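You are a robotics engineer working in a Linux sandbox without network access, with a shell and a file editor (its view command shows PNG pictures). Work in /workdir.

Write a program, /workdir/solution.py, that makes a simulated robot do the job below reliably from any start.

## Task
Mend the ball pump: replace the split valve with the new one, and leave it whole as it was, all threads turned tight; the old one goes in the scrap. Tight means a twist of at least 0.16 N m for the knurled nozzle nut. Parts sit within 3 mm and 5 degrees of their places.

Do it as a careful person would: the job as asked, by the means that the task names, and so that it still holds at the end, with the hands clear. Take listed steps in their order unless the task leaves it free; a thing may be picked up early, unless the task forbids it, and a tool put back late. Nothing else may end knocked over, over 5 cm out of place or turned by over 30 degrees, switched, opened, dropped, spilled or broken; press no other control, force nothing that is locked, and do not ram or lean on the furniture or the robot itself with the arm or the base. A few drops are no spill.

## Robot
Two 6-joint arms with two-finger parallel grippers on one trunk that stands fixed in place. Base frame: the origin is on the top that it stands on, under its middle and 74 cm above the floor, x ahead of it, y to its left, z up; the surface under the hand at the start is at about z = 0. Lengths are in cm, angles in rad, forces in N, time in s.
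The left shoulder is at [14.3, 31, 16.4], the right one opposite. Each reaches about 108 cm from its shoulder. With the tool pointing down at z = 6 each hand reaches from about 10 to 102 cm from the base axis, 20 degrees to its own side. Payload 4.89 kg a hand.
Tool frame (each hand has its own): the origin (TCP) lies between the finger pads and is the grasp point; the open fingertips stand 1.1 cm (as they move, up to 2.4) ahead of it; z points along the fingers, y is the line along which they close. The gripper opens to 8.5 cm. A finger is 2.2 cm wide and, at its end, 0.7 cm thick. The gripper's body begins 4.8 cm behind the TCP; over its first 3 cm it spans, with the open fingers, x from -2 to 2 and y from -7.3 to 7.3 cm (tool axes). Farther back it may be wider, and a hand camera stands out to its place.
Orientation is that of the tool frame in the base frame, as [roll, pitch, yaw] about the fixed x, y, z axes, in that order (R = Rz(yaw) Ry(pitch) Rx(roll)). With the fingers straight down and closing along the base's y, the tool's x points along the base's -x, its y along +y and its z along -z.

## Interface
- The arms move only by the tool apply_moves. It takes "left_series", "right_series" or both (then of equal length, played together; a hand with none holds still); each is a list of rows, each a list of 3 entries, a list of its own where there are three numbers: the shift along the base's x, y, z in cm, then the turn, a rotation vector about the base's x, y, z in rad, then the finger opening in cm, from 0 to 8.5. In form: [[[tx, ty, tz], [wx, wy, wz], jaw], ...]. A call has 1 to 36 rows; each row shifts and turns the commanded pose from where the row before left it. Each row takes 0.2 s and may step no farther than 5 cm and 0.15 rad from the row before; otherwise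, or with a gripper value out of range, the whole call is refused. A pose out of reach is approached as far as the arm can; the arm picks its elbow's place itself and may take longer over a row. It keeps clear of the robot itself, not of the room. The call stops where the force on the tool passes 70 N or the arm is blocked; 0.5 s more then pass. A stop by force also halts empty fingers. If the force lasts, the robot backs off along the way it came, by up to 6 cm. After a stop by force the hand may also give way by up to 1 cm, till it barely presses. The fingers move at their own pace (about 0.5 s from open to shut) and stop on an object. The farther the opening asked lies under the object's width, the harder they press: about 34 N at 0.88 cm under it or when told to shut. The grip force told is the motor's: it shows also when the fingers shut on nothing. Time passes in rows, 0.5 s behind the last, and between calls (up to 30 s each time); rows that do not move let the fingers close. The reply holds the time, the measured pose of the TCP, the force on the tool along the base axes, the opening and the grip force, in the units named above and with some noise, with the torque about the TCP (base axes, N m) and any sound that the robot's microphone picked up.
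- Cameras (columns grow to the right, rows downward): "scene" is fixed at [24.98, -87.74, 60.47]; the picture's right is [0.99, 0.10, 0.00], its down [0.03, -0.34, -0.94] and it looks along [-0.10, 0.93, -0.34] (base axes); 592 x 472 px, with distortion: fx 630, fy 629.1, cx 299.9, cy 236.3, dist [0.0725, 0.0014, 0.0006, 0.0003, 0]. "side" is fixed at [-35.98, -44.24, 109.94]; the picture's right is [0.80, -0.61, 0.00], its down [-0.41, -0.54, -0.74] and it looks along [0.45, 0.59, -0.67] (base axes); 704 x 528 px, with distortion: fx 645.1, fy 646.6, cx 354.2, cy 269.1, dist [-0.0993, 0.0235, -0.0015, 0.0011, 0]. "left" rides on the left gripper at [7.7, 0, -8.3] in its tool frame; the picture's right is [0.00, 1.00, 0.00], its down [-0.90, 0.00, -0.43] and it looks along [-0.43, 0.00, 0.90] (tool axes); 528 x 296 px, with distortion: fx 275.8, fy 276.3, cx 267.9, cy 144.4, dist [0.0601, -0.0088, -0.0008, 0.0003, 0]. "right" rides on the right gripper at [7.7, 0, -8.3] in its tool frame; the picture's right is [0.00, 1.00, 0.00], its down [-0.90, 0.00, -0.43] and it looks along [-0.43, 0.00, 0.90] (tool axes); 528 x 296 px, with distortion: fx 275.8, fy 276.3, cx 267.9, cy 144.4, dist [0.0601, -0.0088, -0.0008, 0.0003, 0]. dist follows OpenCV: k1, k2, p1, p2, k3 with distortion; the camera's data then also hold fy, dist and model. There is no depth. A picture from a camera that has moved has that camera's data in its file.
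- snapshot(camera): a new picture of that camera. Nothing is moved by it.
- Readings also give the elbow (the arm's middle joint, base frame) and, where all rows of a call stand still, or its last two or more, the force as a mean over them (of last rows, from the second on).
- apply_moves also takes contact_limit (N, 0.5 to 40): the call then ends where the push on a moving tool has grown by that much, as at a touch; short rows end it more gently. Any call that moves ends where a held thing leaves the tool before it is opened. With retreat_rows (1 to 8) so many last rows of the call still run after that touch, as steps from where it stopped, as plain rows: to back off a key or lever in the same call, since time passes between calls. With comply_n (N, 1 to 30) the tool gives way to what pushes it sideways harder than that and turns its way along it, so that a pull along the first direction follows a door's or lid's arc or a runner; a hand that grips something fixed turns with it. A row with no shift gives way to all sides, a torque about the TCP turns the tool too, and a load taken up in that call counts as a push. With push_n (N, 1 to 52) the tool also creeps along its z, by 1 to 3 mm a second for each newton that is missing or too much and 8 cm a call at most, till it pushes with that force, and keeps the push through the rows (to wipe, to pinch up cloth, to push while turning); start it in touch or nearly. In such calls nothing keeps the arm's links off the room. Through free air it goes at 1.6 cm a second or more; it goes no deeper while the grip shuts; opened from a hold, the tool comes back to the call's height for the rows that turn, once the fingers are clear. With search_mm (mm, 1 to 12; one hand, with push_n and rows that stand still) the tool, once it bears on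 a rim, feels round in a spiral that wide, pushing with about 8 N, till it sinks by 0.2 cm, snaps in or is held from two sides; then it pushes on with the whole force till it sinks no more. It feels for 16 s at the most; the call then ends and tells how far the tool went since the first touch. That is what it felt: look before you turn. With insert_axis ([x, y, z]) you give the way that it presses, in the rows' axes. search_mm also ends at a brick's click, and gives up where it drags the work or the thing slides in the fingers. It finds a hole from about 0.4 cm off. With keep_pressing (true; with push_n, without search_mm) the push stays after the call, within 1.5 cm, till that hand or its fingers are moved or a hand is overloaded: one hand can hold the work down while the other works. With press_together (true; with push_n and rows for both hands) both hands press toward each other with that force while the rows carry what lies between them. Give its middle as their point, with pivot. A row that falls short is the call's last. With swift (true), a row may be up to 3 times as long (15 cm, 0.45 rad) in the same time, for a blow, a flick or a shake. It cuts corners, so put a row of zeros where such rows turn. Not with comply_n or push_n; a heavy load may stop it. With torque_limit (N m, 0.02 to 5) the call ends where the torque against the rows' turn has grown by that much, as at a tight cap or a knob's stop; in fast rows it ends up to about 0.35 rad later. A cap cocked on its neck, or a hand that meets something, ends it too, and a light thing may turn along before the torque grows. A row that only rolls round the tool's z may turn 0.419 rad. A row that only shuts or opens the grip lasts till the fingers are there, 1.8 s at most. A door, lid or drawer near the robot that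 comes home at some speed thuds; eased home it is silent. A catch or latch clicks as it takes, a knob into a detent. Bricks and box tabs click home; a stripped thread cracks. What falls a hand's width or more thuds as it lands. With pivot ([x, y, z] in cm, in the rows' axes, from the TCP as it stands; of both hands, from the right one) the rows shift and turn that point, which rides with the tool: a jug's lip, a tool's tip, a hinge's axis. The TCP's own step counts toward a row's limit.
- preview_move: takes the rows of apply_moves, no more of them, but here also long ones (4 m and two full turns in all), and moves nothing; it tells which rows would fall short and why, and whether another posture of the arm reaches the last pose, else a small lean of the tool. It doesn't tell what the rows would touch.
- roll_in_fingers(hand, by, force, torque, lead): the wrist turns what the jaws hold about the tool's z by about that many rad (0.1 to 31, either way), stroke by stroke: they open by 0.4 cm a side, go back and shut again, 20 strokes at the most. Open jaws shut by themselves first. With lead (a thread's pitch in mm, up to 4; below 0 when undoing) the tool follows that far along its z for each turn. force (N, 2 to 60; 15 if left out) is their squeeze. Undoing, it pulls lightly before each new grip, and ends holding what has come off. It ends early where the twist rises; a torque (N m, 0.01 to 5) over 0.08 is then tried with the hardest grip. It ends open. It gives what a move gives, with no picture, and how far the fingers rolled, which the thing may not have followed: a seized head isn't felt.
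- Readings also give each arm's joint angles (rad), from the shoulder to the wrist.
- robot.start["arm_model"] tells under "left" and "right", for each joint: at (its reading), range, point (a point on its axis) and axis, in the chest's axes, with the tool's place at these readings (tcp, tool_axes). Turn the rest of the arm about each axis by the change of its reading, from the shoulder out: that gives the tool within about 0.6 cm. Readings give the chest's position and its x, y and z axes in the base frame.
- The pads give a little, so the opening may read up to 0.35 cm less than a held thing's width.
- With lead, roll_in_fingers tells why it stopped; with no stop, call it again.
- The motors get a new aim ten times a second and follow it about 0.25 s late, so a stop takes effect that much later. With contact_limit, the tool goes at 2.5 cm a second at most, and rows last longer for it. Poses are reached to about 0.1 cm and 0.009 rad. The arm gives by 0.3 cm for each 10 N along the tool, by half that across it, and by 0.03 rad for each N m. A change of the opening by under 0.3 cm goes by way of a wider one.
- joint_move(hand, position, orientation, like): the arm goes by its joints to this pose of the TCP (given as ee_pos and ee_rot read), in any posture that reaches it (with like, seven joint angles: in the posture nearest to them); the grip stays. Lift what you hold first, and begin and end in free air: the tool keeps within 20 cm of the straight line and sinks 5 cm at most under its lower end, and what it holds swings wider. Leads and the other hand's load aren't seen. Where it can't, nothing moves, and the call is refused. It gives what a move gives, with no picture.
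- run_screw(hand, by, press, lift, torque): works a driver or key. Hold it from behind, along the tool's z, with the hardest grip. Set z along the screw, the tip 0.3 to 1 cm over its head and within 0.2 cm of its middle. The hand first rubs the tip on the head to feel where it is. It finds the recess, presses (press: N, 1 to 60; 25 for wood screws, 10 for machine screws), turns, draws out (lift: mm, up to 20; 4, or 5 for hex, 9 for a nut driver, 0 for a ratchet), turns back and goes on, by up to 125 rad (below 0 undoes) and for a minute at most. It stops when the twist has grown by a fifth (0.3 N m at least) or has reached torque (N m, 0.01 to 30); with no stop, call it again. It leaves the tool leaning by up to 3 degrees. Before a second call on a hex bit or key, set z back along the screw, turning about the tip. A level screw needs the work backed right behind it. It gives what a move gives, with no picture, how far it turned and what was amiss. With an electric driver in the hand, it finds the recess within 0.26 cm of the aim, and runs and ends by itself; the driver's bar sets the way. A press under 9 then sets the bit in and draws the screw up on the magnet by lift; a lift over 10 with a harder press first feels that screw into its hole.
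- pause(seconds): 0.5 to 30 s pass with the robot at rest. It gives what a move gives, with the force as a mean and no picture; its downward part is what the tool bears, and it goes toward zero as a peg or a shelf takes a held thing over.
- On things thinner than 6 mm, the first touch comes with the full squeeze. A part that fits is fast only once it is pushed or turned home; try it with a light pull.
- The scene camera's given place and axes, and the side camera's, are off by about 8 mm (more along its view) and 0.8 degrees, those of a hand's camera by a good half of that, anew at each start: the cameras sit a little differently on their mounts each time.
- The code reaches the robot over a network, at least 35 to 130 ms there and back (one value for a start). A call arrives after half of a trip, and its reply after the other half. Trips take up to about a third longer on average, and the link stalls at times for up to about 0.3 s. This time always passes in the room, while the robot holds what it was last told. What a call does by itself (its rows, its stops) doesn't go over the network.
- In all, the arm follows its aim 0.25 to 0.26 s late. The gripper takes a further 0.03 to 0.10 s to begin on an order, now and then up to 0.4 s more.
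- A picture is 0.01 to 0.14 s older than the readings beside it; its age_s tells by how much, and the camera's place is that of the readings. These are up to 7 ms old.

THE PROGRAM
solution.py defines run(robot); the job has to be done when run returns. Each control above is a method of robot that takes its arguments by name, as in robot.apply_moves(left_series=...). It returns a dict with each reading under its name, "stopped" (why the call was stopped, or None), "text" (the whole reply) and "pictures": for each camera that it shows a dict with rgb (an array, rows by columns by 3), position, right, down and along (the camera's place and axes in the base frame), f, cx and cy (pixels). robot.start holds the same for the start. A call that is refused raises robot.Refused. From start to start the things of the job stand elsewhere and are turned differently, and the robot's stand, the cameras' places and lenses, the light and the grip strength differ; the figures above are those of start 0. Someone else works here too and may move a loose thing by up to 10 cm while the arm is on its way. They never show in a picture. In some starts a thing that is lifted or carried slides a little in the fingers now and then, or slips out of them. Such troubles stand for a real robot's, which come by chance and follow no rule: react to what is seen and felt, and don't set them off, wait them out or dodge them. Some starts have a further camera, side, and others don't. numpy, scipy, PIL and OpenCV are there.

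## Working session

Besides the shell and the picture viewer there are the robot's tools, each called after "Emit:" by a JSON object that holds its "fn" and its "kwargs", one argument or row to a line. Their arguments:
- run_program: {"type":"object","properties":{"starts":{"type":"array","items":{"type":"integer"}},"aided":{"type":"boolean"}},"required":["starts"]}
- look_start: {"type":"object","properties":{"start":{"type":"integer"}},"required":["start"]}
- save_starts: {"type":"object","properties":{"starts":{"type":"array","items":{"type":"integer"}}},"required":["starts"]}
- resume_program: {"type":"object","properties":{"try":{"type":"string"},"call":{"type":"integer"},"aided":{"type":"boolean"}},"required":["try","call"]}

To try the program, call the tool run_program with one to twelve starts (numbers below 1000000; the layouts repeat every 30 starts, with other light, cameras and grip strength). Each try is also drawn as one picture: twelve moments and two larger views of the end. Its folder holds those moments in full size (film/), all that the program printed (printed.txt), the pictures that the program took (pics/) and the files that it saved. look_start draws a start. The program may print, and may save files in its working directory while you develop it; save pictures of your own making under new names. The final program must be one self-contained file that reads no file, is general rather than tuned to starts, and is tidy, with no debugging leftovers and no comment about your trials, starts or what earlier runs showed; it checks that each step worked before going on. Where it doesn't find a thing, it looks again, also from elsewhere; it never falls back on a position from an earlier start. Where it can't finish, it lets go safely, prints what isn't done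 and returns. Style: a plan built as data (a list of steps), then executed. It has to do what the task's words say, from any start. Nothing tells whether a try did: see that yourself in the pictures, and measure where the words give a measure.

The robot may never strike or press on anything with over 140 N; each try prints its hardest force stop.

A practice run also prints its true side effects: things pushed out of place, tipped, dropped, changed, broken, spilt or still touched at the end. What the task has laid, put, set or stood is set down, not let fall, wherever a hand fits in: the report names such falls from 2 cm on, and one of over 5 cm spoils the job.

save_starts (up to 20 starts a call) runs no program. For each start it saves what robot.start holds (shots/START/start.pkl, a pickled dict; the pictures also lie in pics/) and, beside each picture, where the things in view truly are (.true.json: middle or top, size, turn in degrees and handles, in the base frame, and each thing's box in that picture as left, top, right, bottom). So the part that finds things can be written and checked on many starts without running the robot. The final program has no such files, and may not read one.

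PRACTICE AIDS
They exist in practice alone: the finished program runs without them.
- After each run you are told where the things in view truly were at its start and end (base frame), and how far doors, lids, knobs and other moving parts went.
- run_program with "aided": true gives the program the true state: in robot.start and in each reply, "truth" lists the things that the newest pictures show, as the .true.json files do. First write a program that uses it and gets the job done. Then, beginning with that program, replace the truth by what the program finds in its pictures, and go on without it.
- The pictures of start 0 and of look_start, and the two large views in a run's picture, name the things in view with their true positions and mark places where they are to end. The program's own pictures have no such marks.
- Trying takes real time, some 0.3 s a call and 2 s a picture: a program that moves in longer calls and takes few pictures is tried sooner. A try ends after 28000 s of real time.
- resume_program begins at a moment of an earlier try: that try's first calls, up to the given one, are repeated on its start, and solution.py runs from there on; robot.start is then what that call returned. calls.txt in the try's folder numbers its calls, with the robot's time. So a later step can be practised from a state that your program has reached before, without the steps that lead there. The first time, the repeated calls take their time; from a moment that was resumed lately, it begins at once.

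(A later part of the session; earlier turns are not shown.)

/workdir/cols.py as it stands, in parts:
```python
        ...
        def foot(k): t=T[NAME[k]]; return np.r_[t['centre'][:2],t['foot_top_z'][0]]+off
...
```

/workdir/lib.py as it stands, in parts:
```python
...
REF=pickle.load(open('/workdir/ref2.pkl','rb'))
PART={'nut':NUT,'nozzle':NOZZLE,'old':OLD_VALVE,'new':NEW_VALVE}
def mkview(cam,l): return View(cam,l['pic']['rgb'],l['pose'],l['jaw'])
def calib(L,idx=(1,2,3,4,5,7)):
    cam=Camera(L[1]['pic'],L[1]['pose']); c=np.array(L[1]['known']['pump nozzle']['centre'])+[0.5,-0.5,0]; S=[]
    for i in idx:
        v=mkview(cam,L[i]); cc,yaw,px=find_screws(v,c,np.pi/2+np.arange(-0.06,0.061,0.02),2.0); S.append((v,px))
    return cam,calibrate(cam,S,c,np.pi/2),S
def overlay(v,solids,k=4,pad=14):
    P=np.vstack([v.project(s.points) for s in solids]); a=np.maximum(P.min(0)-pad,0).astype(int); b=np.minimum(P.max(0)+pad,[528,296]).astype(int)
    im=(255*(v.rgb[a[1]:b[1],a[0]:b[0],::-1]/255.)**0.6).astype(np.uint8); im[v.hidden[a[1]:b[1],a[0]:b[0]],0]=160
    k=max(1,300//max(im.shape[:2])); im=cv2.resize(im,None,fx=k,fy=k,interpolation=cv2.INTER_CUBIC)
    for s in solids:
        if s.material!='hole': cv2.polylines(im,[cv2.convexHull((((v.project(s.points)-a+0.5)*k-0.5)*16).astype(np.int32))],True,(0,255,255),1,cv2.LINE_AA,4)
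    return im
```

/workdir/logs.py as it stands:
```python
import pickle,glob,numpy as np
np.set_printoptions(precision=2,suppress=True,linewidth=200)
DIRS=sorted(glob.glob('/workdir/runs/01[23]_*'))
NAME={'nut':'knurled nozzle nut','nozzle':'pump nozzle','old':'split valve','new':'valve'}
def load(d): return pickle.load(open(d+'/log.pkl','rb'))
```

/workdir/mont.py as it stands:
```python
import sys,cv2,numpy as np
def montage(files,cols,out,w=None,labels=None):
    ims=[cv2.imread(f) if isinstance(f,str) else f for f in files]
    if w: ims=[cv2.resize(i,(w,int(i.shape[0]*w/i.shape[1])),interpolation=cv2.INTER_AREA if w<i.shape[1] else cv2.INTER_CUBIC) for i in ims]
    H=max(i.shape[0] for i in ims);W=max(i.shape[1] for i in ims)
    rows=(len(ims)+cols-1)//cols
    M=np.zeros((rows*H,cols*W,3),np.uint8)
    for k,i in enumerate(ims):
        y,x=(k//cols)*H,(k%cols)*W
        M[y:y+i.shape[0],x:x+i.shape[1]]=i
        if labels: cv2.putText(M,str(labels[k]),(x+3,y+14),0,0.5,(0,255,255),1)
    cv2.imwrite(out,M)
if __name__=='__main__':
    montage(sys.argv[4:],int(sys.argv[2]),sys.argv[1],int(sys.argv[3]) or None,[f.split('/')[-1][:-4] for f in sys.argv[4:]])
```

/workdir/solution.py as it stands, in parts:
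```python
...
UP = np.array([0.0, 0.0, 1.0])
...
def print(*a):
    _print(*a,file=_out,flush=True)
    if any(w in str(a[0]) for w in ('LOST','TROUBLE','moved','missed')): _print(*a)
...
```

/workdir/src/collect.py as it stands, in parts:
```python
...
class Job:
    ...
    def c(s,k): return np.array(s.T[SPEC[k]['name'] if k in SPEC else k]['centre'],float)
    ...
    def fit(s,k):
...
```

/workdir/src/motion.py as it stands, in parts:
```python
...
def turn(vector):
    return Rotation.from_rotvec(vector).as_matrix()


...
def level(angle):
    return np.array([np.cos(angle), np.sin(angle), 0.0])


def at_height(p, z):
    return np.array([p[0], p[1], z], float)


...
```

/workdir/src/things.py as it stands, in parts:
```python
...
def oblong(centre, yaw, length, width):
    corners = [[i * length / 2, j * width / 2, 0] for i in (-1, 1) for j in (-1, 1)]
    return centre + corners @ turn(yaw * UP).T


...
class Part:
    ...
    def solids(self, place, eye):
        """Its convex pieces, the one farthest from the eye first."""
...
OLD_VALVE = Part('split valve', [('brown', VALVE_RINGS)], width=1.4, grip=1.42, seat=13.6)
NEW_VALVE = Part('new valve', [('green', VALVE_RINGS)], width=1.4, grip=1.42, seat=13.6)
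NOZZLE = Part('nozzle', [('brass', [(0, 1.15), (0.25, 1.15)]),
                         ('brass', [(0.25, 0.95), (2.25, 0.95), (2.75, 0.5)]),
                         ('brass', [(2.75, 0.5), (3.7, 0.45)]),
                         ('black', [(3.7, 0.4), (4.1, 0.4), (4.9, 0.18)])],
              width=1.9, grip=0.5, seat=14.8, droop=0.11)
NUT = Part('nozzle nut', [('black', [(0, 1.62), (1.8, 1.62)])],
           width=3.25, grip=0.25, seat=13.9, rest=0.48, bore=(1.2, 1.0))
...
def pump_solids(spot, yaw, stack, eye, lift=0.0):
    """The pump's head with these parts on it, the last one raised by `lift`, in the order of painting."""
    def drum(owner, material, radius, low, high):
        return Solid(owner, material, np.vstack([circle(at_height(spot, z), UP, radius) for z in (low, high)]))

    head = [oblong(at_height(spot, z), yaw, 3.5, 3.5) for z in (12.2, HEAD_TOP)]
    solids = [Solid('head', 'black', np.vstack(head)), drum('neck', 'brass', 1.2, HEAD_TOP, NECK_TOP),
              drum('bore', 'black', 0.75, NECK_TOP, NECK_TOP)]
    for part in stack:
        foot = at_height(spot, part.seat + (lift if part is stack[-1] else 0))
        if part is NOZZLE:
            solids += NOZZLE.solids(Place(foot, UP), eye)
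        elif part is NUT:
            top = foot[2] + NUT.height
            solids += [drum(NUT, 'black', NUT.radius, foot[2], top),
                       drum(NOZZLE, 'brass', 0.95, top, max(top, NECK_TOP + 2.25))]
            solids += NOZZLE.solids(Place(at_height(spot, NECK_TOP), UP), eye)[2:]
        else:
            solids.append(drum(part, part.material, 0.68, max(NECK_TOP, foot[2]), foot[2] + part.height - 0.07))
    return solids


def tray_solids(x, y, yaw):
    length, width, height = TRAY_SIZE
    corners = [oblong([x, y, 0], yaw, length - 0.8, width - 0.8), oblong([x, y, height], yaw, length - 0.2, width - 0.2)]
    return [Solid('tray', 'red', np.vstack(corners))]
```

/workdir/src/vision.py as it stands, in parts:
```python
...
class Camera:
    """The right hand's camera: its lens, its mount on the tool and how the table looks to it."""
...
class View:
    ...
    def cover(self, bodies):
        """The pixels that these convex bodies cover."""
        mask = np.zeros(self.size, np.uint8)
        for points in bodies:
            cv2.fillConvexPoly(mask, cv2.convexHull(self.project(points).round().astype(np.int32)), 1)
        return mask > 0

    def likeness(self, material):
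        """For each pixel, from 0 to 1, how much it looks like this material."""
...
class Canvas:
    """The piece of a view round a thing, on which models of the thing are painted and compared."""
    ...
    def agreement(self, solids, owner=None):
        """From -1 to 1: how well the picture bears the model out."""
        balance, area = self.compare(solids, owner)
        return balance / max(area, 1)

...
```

```bash
cd /workdir; cat > t2.py <<'E'
from lib import *
import sys
E={};I=[];N=[]
STACK={'nut':[NEW_VALVE,NOZZLE,NUT],'nozzle':[NEW_VALVE,NOZZLE],'old':[OLD_VALVE],'new':[NEW_VALVE]}
BELOW={'nut':[NEW_VALVE,NOZZLE],'nozzle':[NEW_VALVE],'new':[]}
rng=np.random.default_rng(0)
for d in DIRS:
    L=load(d); cam,(c,yaw,e),S=calib(L,(1,2,3,5,7,9))
    for l in L:
        w=l['tag'].split(); T={t['name']:t for t in l['truth']}
        if w[-1] not in PART or NAME[w[-1]] not in T or w[0] not in ('hover','near','left','over','lifted','above','gripped'): continue
        part=PART[w[-1]]; t=T[NAME[w[-1]]]; foot=np.r_[t['centre'][:2],t['centre'][2]-part.height/2]; v=mkview(cam,l)
        if t['tilt']>5 or (l['held'] and l['jaw']<part.width-0.4): continue
        t0=time.time()
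        def rec(key,err,q,solids):
            E.setdefault(key,[]).append(np.r_[err,q,time.time()-t0])
            if np.abs(err).max()>0.22 or q<0.4: I.append(overlay(v,solids)); N.append('%s %s %.2f %.2f'%(d[-7:],key,np.abs(err).max(),q))
        if l['held']:
            p,R=l['pose']; f=(foot-p)@R; ax=UP@R
            model=lambda x: part.solids(Place(p+R@[f[0],0,x[0]],R@ax),v.eye)
            cv=Canvas(v,model([f[2]]),1.2); x=cv.fit(model,[f[2]+rng.normal()*0.4],[0.3])
            rec('held '+w[0]+' '+w[-1],x-f[2],cv.agreement(model(x)),model(x))
            if w[0]=='over':
                t0=time.time(); hid=v.cover([np.vstack([s.points for s in model(x)])]); hid=cv2.dilate(hid.astype(np.uint8),np.ones((5,5)))>0
                model=lambda x: pump_solids(x,yaw,BELOW[w[-1]],v.eye)
                cv=Canvas(v,model(c),0.8,hid); x=cv.fit(model,c[:2]+rng.normal(size=2)*0.2,[0.2,0.2])
                rec('target '+w[-1],x-c[:2].round(),cv.agreement(model(x)),model(x))
        elif foot[2]>10:
            model=lambda x: pump_solids(x,yaw,STACK[w[-1]],v.eye,x[2])
            cv=Canvas(v,model(np.r_[c[:2],0]),0.8); x=cv.fit(model,np.r_[c[:2],0]+rng.normal(size=3)*0.2,[0.2,0.2,0.2])
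            rec('pump '+w[0]+' '+w[-1],x-[*foot[:2],foot[2]-part.seat],cv.agreement(model(x),part),model(x))
        else:
            model=lambda x: part.solids(Place(at_height(x,0),UP),v.eye)
            cv=Canvas(v,model(foot),1.2); x=cv.fit(model,foot[:2]+rng.normal(size=2)*0.4,[0.4,0.4])
            rec('table '+w[0]+' '+w[-1],(at_height(x-foot[:2],0)@l['pose'][1])[:2],cv.agreement(model(x)),model(x))
for k in sorted(E): a=np.array(E[k]); print('%-22s'%k,len(a),'mean',a[:,:-2].mean(0),'sd',a[:,:-2].std(0),'max',np.abs(a[:,:-2]).max(0),'q %.2f min %.2f t %.2f'%(a[:,-2].mean(),a[:,-2].min(),a[:,-1].mean()))
print(len(I)); 
if I: k=rng.permutation(len(I))[:20]; montage([I[i] for i in k],5,'v/a.png',None,[N[i] for i in k])
E
time python3 t2.py
```

```text
held above nozzle      17 mean [0.06] sd [0.15] max [0.41] q 0.56 min 0.45 t 0.02
held above nut         18 mean [0.02] sd [0.13] max [0.31] q 0.81 min 0.76 t 0.02
held above old         9 mean [0.05] sd [0.13] max [0.28] q 0.68 min 0.58 t 0.02
held gripped new       17 mean [0.] sd [0.15] max [0.41] q 0.83 min 0.66 t 0.02
held gripped nozzle    35 mean [0.15] sd [0.15] max [0.57] q 0.71 min 0.52 t 0.03
held gripped nut       34 mean [1.14] sd [1.11] max [2.59] q 0.68 min 0.21 t 0.02
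held gripped old       17 mean [0.06] sd [0.26] max [0.9] q -0.01 min -0.53 t 0.02
held lifted new        17 mean [0.05] sd [0.13] max [0.3] q 0.77 min 0.62 t 0.02
held lifted nozzle     34 mean [0.08] sd [0.15] max [0.54] q 0.56 min 0.45 t 0.03
held lifted nut        34 mean [0.02] sd [0.13] max [0.34] q 0.81 min 0.75 t 0.02
held lifted old        17 mean [0.19] sd [0.16] max [0.54] q 0.57 min 0.35 t 0.02
held over new          17 mean [0.07] sd [0.17] max [0.5] q 0.74 min 0.55 t 0.02
held over nozzle       16 mean [0.07] sd [0.13] max [0.43] q 0.53 min 0.41 t 0.03
held over nut          16 mean [0.03] sd [0.13] max [0.33] q 0.75 min 0.68 t 0.02
pump hover nozzle      18 mean [-0.02  0.01 -0.12] sd [0.07 0.09 0.14] max [0.18 0.2  0.35] q 0.90 min 0.87 t 0.36
pump hover nut         18 mean [-0.03  0.08 -0.36] sd [0.05 0.06 0.12] max [0.14 0.2  0.65] q 0.74 min 0.67 t 0.72
pump hover old         17 mean [-0.02 -0.04  0.22] sd [0.05 0.06 0.05] max [0.13 0.14 0.35] q 0.91 min 0.86 t 0.21
pump left new          17 mean [-0.03 -0.07  0.3 ] sd [0.05 0.08 0.22] max [0.13 0.22 0.9 ] q 0.91 min 0.89 t 0.21
pump left nozzle       16 mean [-0.03 -0.02 -0.05] sd [0.07 0.11 0.2 ] max [0.14 0.25 0.44] q 0.89 min 0.82 t 0.36
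pump left nut          16 mean [ 0.05  0.01 -0.29] sd [0.09 0.06 0.12] max [0.18 0.13 0.59] q 0.84 min 0.76 t 0.58
pump near nozzle       18 mean [-0.03  0.   -0.12] sd [0.08 0.09 0.1 ] max [0.24 0.18 0.25] q 0.89 min 0.83 t 0.33
pump near nut          18 mean [-0.04  0.04 -0.27] sd [0.07 0.08 0.06] max [0.2  0.23 0.35] q 0.78 min 0.71 t 0.64
pump near old          17 mean [-0.04 -0.03 -0.02] sd [0.07 0.08 0.04] max [0.18 0.2  0.12] q 0.94 min 0.84 t 0.20
table hover new        17 mean [-0.03  0.03] sd [0.06 0.06] max [0.13 0.17] q 0.86 min 0.79 t 0.04
table hover nozzle     17 mean [0.   0.02] sd [0.07 0.05] max [0.16 0.1 ] q 0.87 min 0.85 t 0.09
table hover nut        16 mean [0.03 0.01] sd [0.07 0.06] max [0.22 0.16] q 0.89 min 0.85 t 0.04
table near new         17 mean [-0.02  0.04] sd [0.08 0.06] max [0.22 0.17] q 0.89 min 0.84 t 0.04
table near nozzle      17 mean [-0.    0.03] sd [0.09 0.06] max [0.19 0.13] q 0.91 min 0.88 t 0.08
table near nut         16 mean [0.02 0.04] sd [0.08 0.06] max [0.26 0.17] q 0.91 min 0.84 t 0.04
target new             17 mean [-0.02 -0.01] sd [0.06 0.09] max [0.16 0.19] q 0.44 min 0.24 t 0.05
target nozzle          16 mean [-0.06 -0.08] sd [0.07 0.07] max [0.17 0.26] q 0.55 min 0.49 t 0.07
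target nut             16 mean [-0.04  0.02] sd [0.06 0.09] max [0.16 0.22] q 0.68 min 0.61 t 0.14
157
real	1m21.045s
user	1m21.007s
sys	0m0.174s
```

View /workdir/v/a.png

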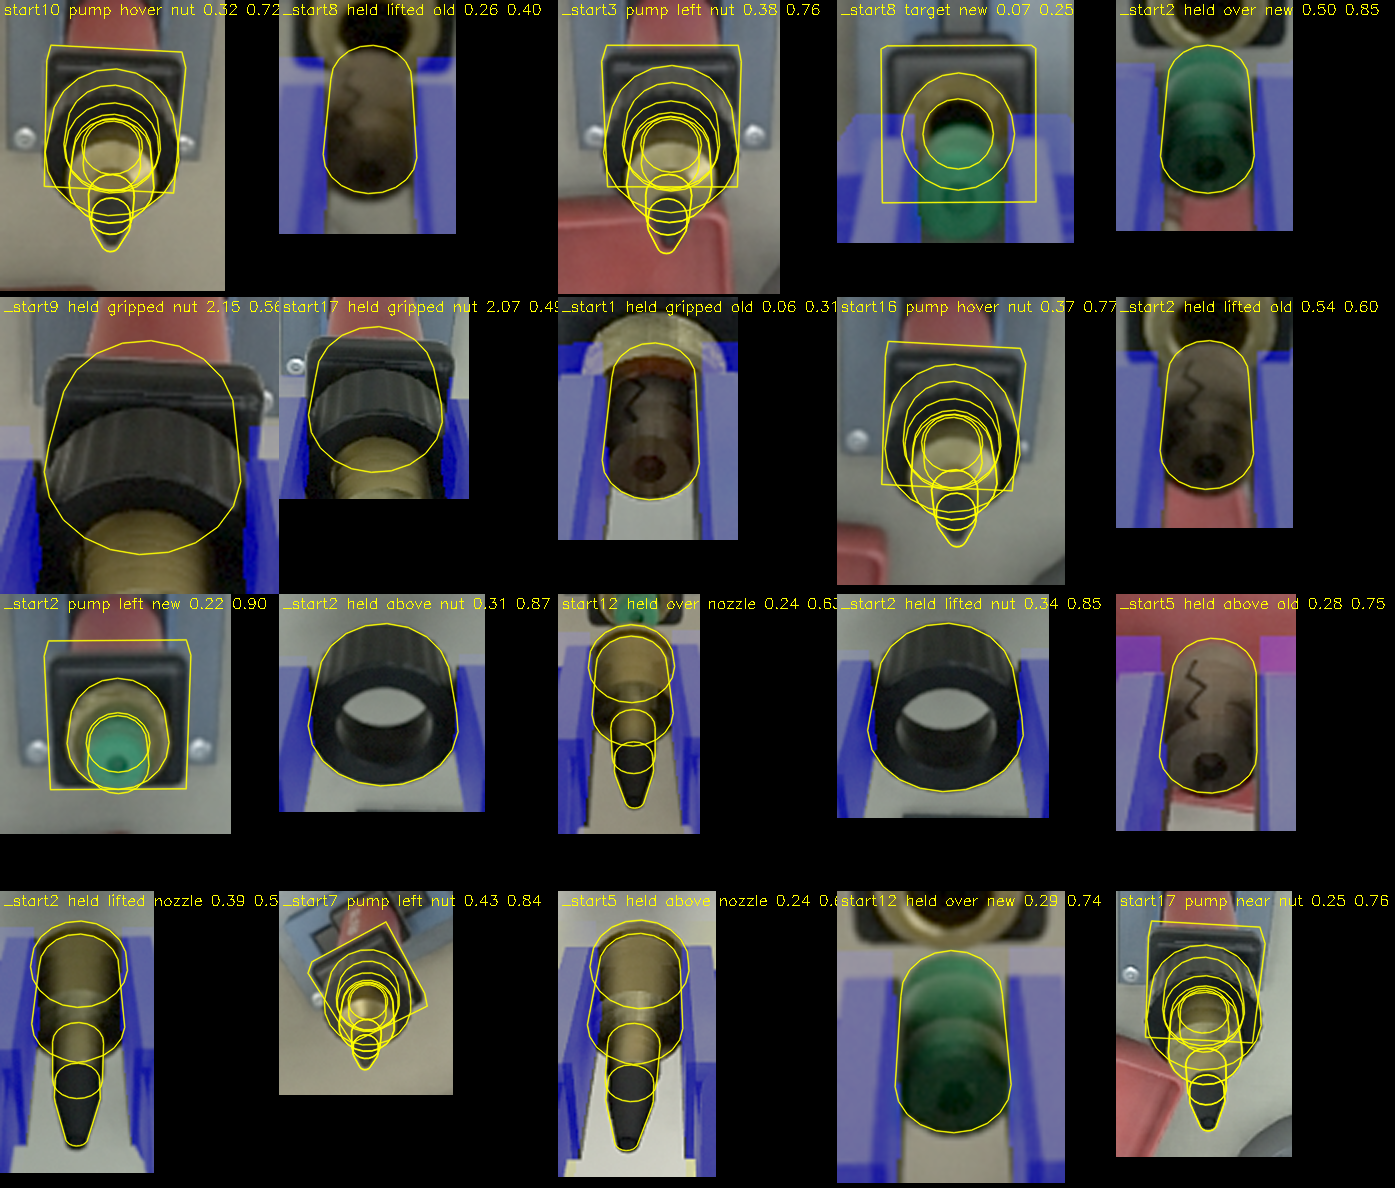

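```bash
cd /workdir; cat >> lib.py <<'E'
M0=Rotation.from_matrix(np.array([[0,-0.9027,-0.4303],[1,0,0],[0,-0.4303,0.9027]])).as_matrix()
def refcam(d,L):
    cam=Camera(L[1]['pic'],L[1]['pose']); x=REF[d]; cam.place=np.array([7.7,0,-8.3])+M0@x[:3]; cam.axes=M0@turn(x[3:6]); return cam
E
cat > t3.py <<'E'
from lib import *
E={}
for d in DIRS:
    L=load(d)
    if len(L)<60: continue
    cams={'ref':refcam(d,L)}
    for idx in ((1,2,3,5,7,9),(1,2,3,4,5,7,9,12),(1,2,3,5,7,9,16,36),(1,2,3,5,9,10,12,16,36,40)): cams[idx]=calib(L,idx)[0]
    for l in L:
        w=l['tag'].split(); T={t['name']:t for t in l['truth']}
        if w[0]!='near' or NAME[w[-1]] not in T: continue
        part=PART[w[-1]]; t=T[NAME[w[-1]]]; foot=np.r_[t['centre'][:2],t['centre'][2]-part.height/2]
        if foot[2]>5: continue
        for k,cam in cams.items():
            v=mkview(cam,l); model=lambda x: part.solids(Place(at_height(x,0),UP),v.eye)
            cv=Canvas(v,model(foot),1.2); x=cv.fit(model,foot[:2],[0.2,0.2]); E.setdefault(k,[]).append((at_height(x-foot[:2],0)@l['pose'][1])[:2])
np.set_printoptions(precision=3)
for k,a in E.items(): print(k,np.mean(a,0),np.std(a,0),np.abs(a).max(0))
E
python3 t3.py
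cat > t4.py <<'E'
from lib import *
I=[]
for d in DIRS[1:2]+DIRS[12:13]:
    L=load(d); cam=refcam(d,L); c=REF[d][6:8].round()
    for tag,st in (('inspect start',[NOZZLE,NUT]),('inspect no nut',[NOZZLE]),('inspect no nozzle',[OLD_VALVE]),('inspect empty',[])):
        for l in [l for l in L if l['tag']==tag]:
            v=mkview(cam,l); I.append(overlay(v,pump_solids(c,np.pi/2,st,v.eye)))
montage(I[:12],6,'v/a.png')
E
python3 t4.py
```

```text
ref [ 0.016 -0.002] [0.048 0.039] [0.125 0.089]
(1, 2, 3, 5, 7, 9) [0.002 0.035] [0.086 0.063] [0.225 0.164]
(1, 2, 3, 4, 5, 7, 9, 12) [-0.001  0.023] [0.065 0.045] [0.135 0.099]
(1, 2, 3, 5, 7, 9, 16, 36) [0.04  0.007] [0.076 0.046] [0.223 0.11 ]
(1, 2, 3, 5, 9, 10, 12, 16, 36, 40) [0.017 0.012] [0.067 0.039] [0.144 0.095]
```

View /workdir/v/a.png

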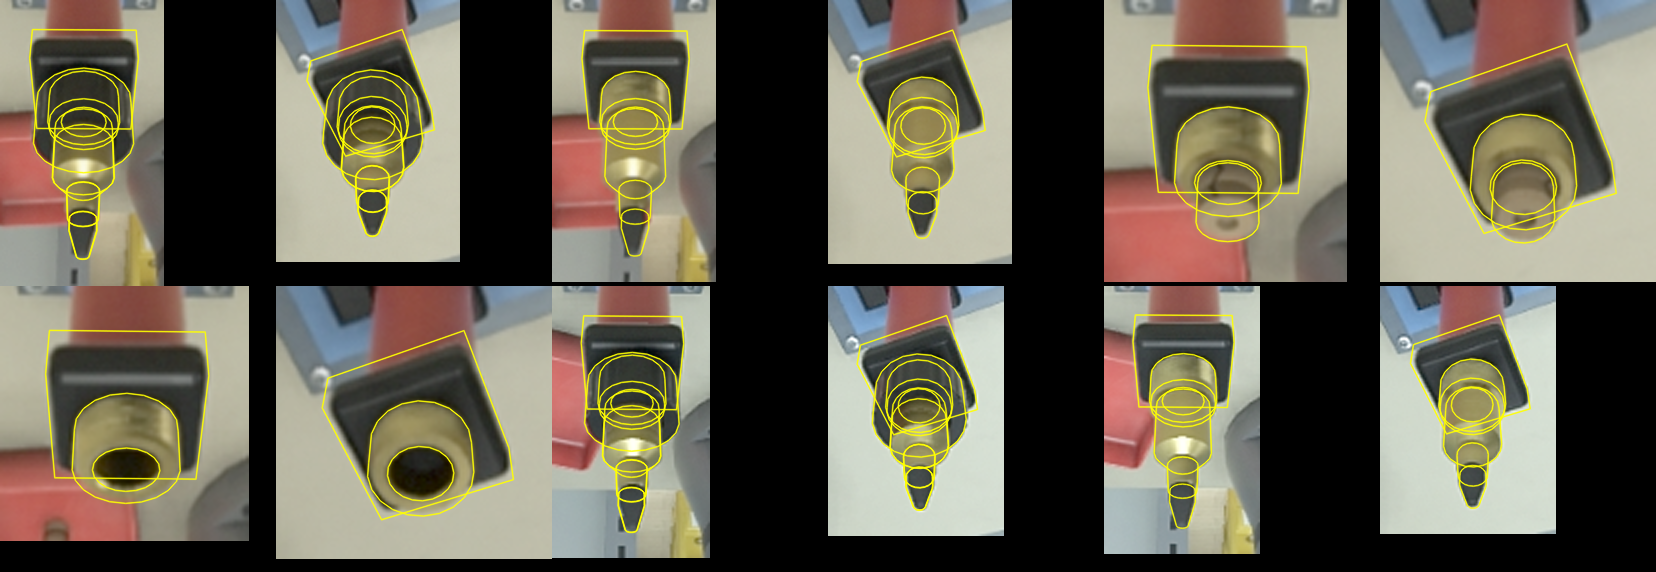

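```bash
cd /workdir; sed -i 's/head = \[oblong(at_height(spot, z), yaw, 3.5, 3.5) for z in (12.2, HEAD_TOP)\]/head = [oblong(at_height(spot, z), yaw, 3.3, 3.3) for z in (12.6, HEAD_TOP)]/' src/things.py
cat > t4.py <<'E'
from lib import *
E={}
for d in DIRS:
    L=load(d); cam,(c,yaw,e),S=calib(L,(1,2,3,4,5,7,9,12))
    for tag,st in (('inspect start',[NOZZLE,NUT]),('inspect no nut',[NOZZLE]),('inspect no nozzle',[OLD_VALVE]),('inspect new',[NEW_VALVE]),('inspect empty',[])):
        for n,l in enumerate([l for l in L if l['tag']==tag]):
            v=mkview(cam,l); model=lambda x: pump_solids(x,yaw,st,v.eye,x[2])
            cv=Canvas(v,pump_solids(c,yaw,[NOZZLE,NUT],v.eye),0.8); x=cv.fit(model,np.r_[c[:2],0.3],[0.2,0.2,0.2])
            q=[cv.agreement(pump_solids(x,yaw,s,v.eye),s[-1]) for s in ([OLD_VALVE],[NEW_VALVE],[NOZZLE],[NOZZLE,NUT])]+[cv.agreement(pump_solids(x,yaw,[],v.eye),'bore')]
            E.setdefault((tag,n),[]).append(np.r_[x-np.r_[c[:2].round(),0],q])
for k,a in E.items(): a=np.array(a); print(k,a.mean(0)[:3],a.std(0)[:3],'qmin',a.min(0)[3:],'qmax',a.max(0)[3:])
I=[]
for d in DIRS[:12]:
    L=load(d); cam=refcam(d,L); v=mkview(cam,L[1]); 
    im=np.dstack([v.likeness('blue')+v.likeness('table')*0.6,v.likeness('green')+v.likeness('table')*0.6+v.likeness('brass'),v.likeness('red')+v.likeness('table')*0.6+v.likeness('brass')])
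    I.append((np.clip(im,0,1)*255).astype(np.uint8))
montage(I,3,'v/a.png')
E
python3 t4.py
```

```text
('inspect start', 0) [-0.03  0.   -0.14] [0.03 0.07 0.04] qmin [-0.99 -1.    0.38  0.78 -0.1 ] qmax [-0.93 -1.    0.45  0.92  0.35]
('inspect start', 1) [ 0.02 -0.04 -0.12] [0.05 0.04 0.06] qmin [-1.   -1.    0.34  0.76 -0.72] qmax [-0.92 -1.    0.49  0.92 -0.34]
('inspect no nut', 0) [-0.03 -0.03 -0.06] [0.04 0.06 0.05] qmin [-1.   -1.    0.69 -0.69 -1.  ] qmax [-0.93 -1.    0.83 -0.57 -1.  ]
('inspect no nut', 1) [ 0.01 -0.04 -0.07] [0.04 0.05 0.06] qmin [-1.   -1.    0.69 -0.53 -1.  ] qmax [-0.92 -1.    0.89 -0.36 -1.  ]
('inspect no nozzle', 0) [-0.03 -0.02 -0.05] [0.03 0.06 0.03] qmin [ 0.8  -1.   -0.55 -0.64 -0.58] qmax [ 0.94 -1.   -0.41 -0.38  0.16]
('inspect no nozzle', 1) [ 0.01 -0.02 -0.09] [0.04 0.04 0.04] qmin [ 0.77 -1.   -0.41 -0.48 -0.74] qmax [ 0.88 -1.   -0.28 -0.28 -0.21]
('inspect new', 0) [-0.03 -0.07 -0.02] [0.04 0.06 0.04] qmin [-1.    0.81 -0.79 -0.64 -1.  ] qmax [-0.96  0.93 -0.7  -0.5  -0.99]
('inspect new', 1) [ 0.04 -0.03 -0.04] [0.04 0.05 0.04] qmin [-1.    0.79 -0.69 -0.5  -1.  ] qmax [-0.99  0.92 -0.61 -0.35 -0.99]
('inspect empty', 0) [-0.03 -0.05  0.3 ] [0.04 0.06 0.  ] qmin [-0.97 -1.   -0.52 -0.68 -1.  ] qmax [-0.71 -1.   -0.33 -0.55 -0.94]
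('inspect empty', 1) [ 0.04 -0.03  0.3 ] [0.05 0.04 0.  ] qmin [-0.92 -1.   -0.41 -0.47 -0.61] qmax [-0.68 -1.   -0.27 -0.26 -0.18]
```

View /workdir/v/a.png

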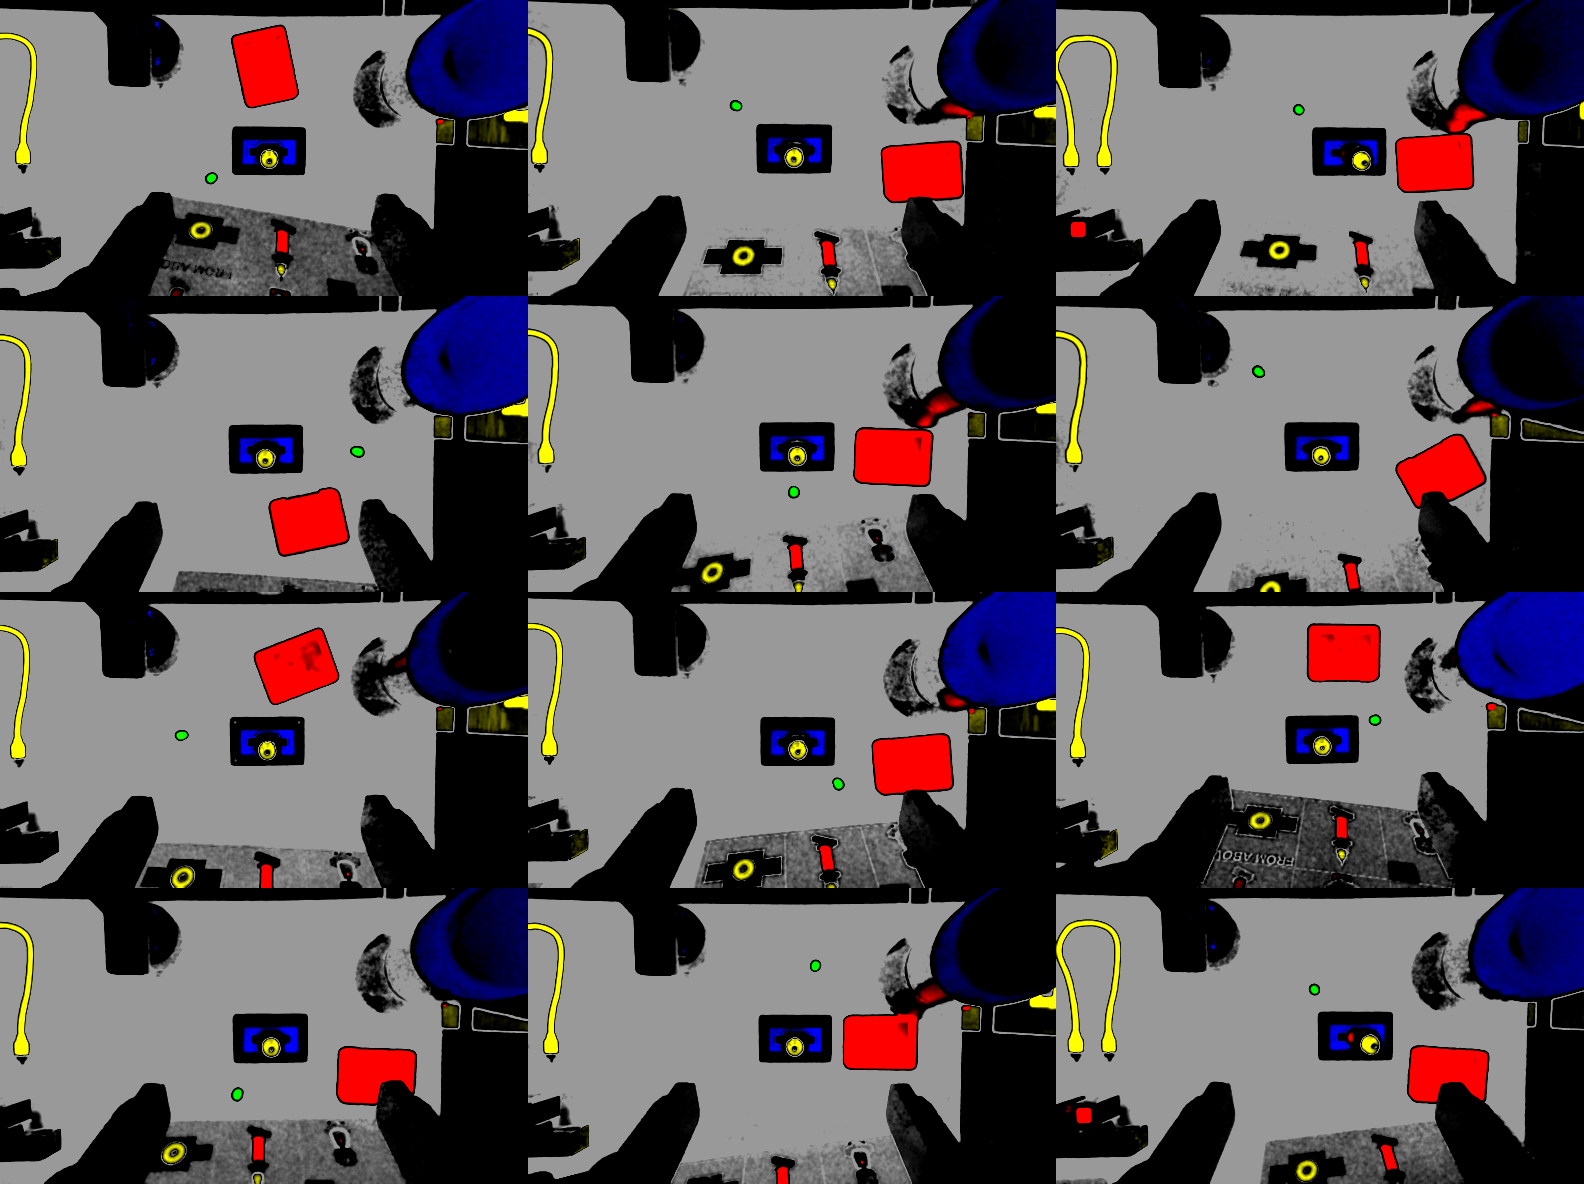

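```bash
cd /workdir; cat >> src/vision.py <<'E'


def points_in_space(views):
    """The points on which the features of two views agree."""
    sift, features, points = cv2.SIFT_create(contrastThreshold=0.02), [], [np.zeros((0, 3))]
    for view in views:
        grey = cv2.GaussianBlur(view.rgb[..., 1], (0, 0), 0.6) / view.camera.table[1]
        keys, looks = sift.detectAndCompute(np.clip(200 * np.sqrt(grey), 0, 255).astype(np.uint8), 255 * ~view.hidden.astype(bool).view(np.uint8) // 255 * 0 + (~view.hidden).astype(np.uint8))
        if len(keys) > 1:
            features.append((view.eye, view.rays([key.pt for key in keys]), np.sqrt(looks / looks.sum(axis=1)[:, None])))
    for (eye, rays, looks), (other_eye, other_rays, other_looks) in combinations(features, 2):
        distance = np.sqrt(np.maximum(2 - 2 * looks @ other_looks.T, 0))
        nearest = np.sort(distance, axis=1)
        clear = nearest[:, 0] < 0.85 * nearest[:, 1]
        a, b, base = rays[clear], other_rays[distance.argmin(axis=1)[clear]], other_eye - eye
        normal = np.cross(a, b)
        angle = np.maximum(np.linalg.norm(normal, axis=1), 1e-6)
        depth = (np.cross(base, b) * normal).sum(axis=1) / angle ** 2
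        met = (angle > 0.15) & (depth > 5) & (np.abs(normal @ base) / angle < 0.004 * depth)
        points.append(eye + a[met] * depth[met, None])
    return np.vstack(points)


def find_leaflet(points, pump):
    """The leaflet as the slanted plane that holds most points: its lower edge's middle, yaw and width at the most."""
    far = np.hypot(*(points - pump)[:, :2].T)
    points = points[(points[:, 2] > 1.5) & (points[:, 2] < 27) & (far > 9) & (far < 48)]
    best = 12, None, None
    for yaw in np.arange(0, 2 * np.pi, 0.015):
        edge = points @ (level(yaw) - np.tan(LEAFLET_LEAN) * UP)
        together = np.abs(edge[:, None] - edge) < 0.4
        counts = together.sum(axis=1) * (edge > pump @ level(yaw))
        if counts.max(initial=0) > best[0]:
            best = counts.max(), yaw, points[together[counts.argmax()]]
    _, yaw, sheet = best
    if sheet is None:
        return None
    edge = np.median(sheet @ (level(yaw) - np.tan(LEAFLET_LEAN) * UP))
    left, right = np.percentile(sheet @ level(yaw + np.pi / 2), [2, 98])
    width = max(LEAFLET_WIDTH, 2 * LEAFLET_WIDTH - (right - left))
    return edge * level(yaw) + (left + right) / 2 * level(yaw + np.pi / 2), yaw, width
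E
python3 - <<'E'
s=open('/workdir/src/vision.py').read()
s=s.replace("""        keys, looks = sift.detectAndCompute(np.clip(200 * np.sqrt(grey), 0, 255).astype(np.uint8), 255 * ~view.hidden.astype(bool).view(np.uint8) // 255 * 0 + (~view.hidden).astype(np.uint8))
""","""        grey = np.clip(200 * np.sqrt(grey), 0, 255).astype(np.uint8)
        keys, looks = sift.detectAndCompute(grey, (~view.hidden).astype(np.uint8))
""")
open('/workdir/src/vision.py','w').write(s)
E
cat > t5.py <<'E'
from lib import *
for d in DIRS:
    L=load(d); cam,(c,yaw,e),S=calib(L,(1,2,3,4,5)); t=time.time()
    P=points_in_space([v for v,_ in S]); r=find_leaflet(P,c); T=L[5]['known']['leaflet']; a=np.radians(T['yaw']+90)
    m=np.array(T['centre'])-9.65*level(a)
    print(d[-8:],len(P),None if r is None else ('depth %.2f lateral %.1f yaw %.3f width %.1f'%((r[0]-m)@level(a),(r[0]-m)@level(a+np.pi/2),(r[1]-a+np.pi)%(2*np.pi)-np.pi,r[2])),'%.2f'%(time.time()-t))
E
python3 t5.py
```

```text
_start11 307 depth 0.09 lateral -4.0 yaw 0.009 width 62.3 0.16
_start14 313 depth 0.07 lateral -9.1 yaw 0.015 width 63.3 0.14
2_start3 364 depth 0.17 lateral -9.4 yaw 0.012 width 63.5 0.14
2_start4 146 depth -0.06 lateral -8.3 yaw -0.003 width 64.0 0.11
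2_start6 303 depth 0.13 lateral -0.7 yaw -0.005 width 56.5 0.12
2_start8 177 depth -0.07 lateral -7.4 yaw -0.007 width 67.4 0.11
3_start1 209 depth -0.03 lateral -0.5 yaw 0.009 width 58.2 0.10
_start10 293 depth 0.20 lateral -8.6 yaw 0.000 width 63.8 0.12
_start12 338 depth 0.16 lateral -2.9 yaw 0.004 width 58.4 0.13
_start13 240 depth 0.08 lateral 0.8 yaw -0.002 width 58.8 0.10
_start15 158 depth -0.17 lateral 1.1 yaw -0.005 width 60.0 0.09
_start16 261 depth 0.07 lateral -9.0 yaw 0.013 width 62.9 0.12
_start17 188 depth -0.06 lateral -6.9 yaw 0.004 width 65.5 0.09
_start18 188 depth -0.09 lateral 4.2 yaw -0.004 width 61.6 0.10
3_start2 198 depth -0.08 lateral 1.8 yaw 0.003 width 57.0 0.10
3_start5 198 depth 0.11 lateral 6.9 yaw -0.009 width 66.8 0.10
3_start7 306 depth 0.01 lateral -1.7 yaw -0.008 width 59.5 0.12
3_start9 267 depth 0.04 lateral -8.2 yaw 0.007 width 64.4 0.11
```

```bash
cd /workdir; for f in runs/012_*/printed.txt runs/013_*/out.txt; do echo -n "${f:9:7} "; grep -E "descent|search|seated|heading.*lean -?0\.[1-9]|roll (the twist|it)|go failed" $f | python3 -c "
import sys,re
o=[]
for l in sys.stdin:
    w=l.split(); n=[float(x) for x in re.findall(r'-?\d+\.\d*',l)]
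    if w[0]=='descent': o.append('d%.2f'%n[2])
    elif w[0]=='search': o.append('S%.2f'%n[2])
    elif w[0]=='seated': o.append(w[1]+';')
    elif w[0]=='heading': o.append('(lean%.1f room%.1f)'%(n[1],n[2]))
    elif w[0]=='roll' and w[1]=='the': o.append('T%.1f z%.2f'%(n[0],n[3]))
print(' '.join(o))"; done; grep -h "search" runs/013_*/out.txt | cut -d']' -f2 | cut -c8- | sort | uniq -c; python3 - <<'E'
from logs import *
L=load(DIRS[0])
for l in L[:10]: print(l['tag'],l['pose'][0],l['pic']['position'])
E
```

```text
start11 (lean-0.2 room5.5) d-0.02 new; d0.96 S-0.01 nozzle; d2.02 S0.47 nut; T6.0 z0.04
start14 (lean0.2 room2.9) d1.01 S-0.05 new; d0.92 S-0.02 nozzle; d1.94 S0.42 nut; T6.0 z0.20
start3/ (lean0.2 room2.1) d-0.03 new; d0.95 S-0.05 nozzle; d1.94 S0.46 nut; T6.7 z0.07
start4/ (lean0.4 room3.9) d0.20 S0.16 new; d0.01 nozzle; d0.49 nut; T6.0 z0.10
start6/ (lean0.2 room2.7) (lean0.2 room2.0) d0.00 new; d0.02 nozzle; d0.46 nut; T6.0 z0.18
start8/ (lean-0.4 room3.3) d0.94 S0.21 d0.22 S0.25 d0.26 S0.20 new; d0.03 nozzle; d2.04 S0.45 nut; T6.0 z0.15
start1/ d-0.01 new; d0.01 nozzle; d1.65 S0.12 nut; T6.7 z-0.10
start10 d0.02 new; d0.00 nozzle; d2.08 S0.46 nut; T6.0 z0.19
start12 d0.01 new; d0.28 S0.22 d0.22 S0.18 nozzle; d0.47 nut; T6.0 z0.09
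start13 d0.96 S-0.08 new; d-0.03 nozzle; d0.45 nut; T6.0 z0.12
start15 
start16 (lean0.2 room4.0) d1.00 S-0.03 new; d0.01 nozzle; d0.45 nut; T6.7 z0.08
start17 (lean-0.2 room2.8) d1.00 S0.06 new;
start18 (lean0.2 room2.8) (lean-0.4 room3.4) d0.16 new; d0.03 nozzle; d1.93 S0.41 nut; T6.0 z0.30
start2/ (lean0.2 room3.3) d-0.06 new; d0.34 S0.33 d0.28 S0.27 d0.27 S0.29 nozzle; d1.84 S0.30 nut; T6.0 z0.05
start5/ d-0.01 new; d1.10 S0.04 nozzle; d2.01 S0.47 nut; T6.0 z0.09
start7/ (lean0.2 room3.5) d-0.01 new; d0.99 S0.02 nozzle; d0.47 nut; T6.0 z0.07
start9/ d0.99 S-0.07 new; d1.08 S-0.00 nozzle; d2.02 S0.49 nut; T6.0 z0.08
     10 
      8 stopped in row 5 (right hand): it sank and bears again, or i
lookout [38.01 -2.   42.13] [40.16 -8.56 51.09]
survey [17.53 20.1  39.6 ] [13.69 20.02 50.23]
survey [11.8  20.02 28.13] [ 3.25 19.94 35.58]
survey [19.14  6.74 28.61] [19.12 -2.51 35.18]
survey [16.06 21.95 32.42] [16.05 18.03 43.  ]
survey [22.46 20.07 29.27] [30.06 19.99 37.54]
inspect start [17.09 15.69 23.17] [17.    5.07 27.2 ]
inspect start [19.2  19.22 24.17] [27.73 15.82 30.71]
hover nut [16.97 20.02 25.6 ] [17.27 12.28 33.87]
near nut [17.19 20.13 20.14] [17.5  12.4  28.38]
```

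```bash
cd /workdir; grep -h " F " runs/011_*/printed.txt | head; echo; grep -h " F " runs/013_start1*/out.txt | head -12; python3 - <<'E'
from lib import *
d=DIRS[1]; L=load(d); cam=refcam(d,L); c=np.r_[REF[d][6:8].round(),0]; I=[]
for i in (2,3,7,36,40,13):
    v=mkview(cam,L[i])
    S=[Solid('p','x',np.vstack([oblong(at_height(c,z),np.pi/2,*PLATE_SIZE[:2]) for z in (PLATE_SIZE[2],)])),Solid('p','x',np.vstack([oblong(at_height(c,z),np.pi/2,*HOLDER_SIZE[:2]) for z in (HOLDER_SIZE[2],)]))]
    t=L[i]['known']['scrap']; 
    if i==36: S=tray_solids(*t['top'][:2],np.radians(t['yaw']))
    if i!=40: I.append(cv2.resize(overlay(v,S),None,fx=1.5,fy=1.5))
montage(I,3,'v/a.png')
E
```

```text
   F [ 0.  -0.4 -0.6]
   F [ 0.3  0.2 -0.5]
   F [0.1 0.1 0.1]
   F [ 1.1  0.3 -0.3]
   F [ 0.  -0.4 -0.6]
   F [-0.1 -0.5 -0.2]
   F [-0.4 -0.1  0.8]
   F [ 1.   0.8 -1. ]
   F [-0.6 -0.5  0.5]
   F [ 0.4 -0.8 -0.4]
   F [-0.2 -0.4 -0.9]
   F [-0.5 -0.9 -0.1]
```

View /workdir/v/a.png

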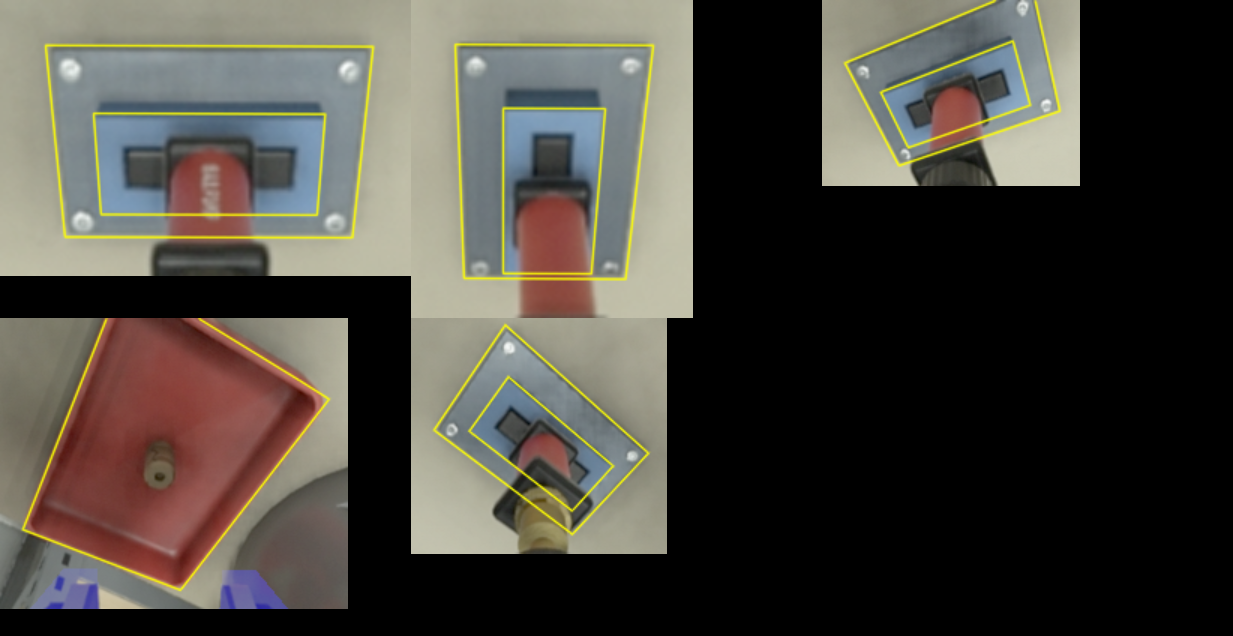

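```bash
cd /workdir; python3 - <<'E'
from lib import *
I=[]
for k,idx in ((12,(-1,16,50)),(3,(2,16,61)),(8,(4,26,36)),(5,(7,40,62))):
    d=DIRS[k]; L=load(d); cam=refcam(d,L)
    for i in idx:
        v=mkview(cam,L[i]); im=v.rgb[:,:,::-1].astype(float); b=v.likeness('black'); im[...,2]=im[...,2]*(1-b)+255*b; im[v.hidden,1]+=60; I.append(np.clip(im,0,255).astype(np.uint8))
montage(I,3,'v/a.png')
E
```

```text
(no output)
```

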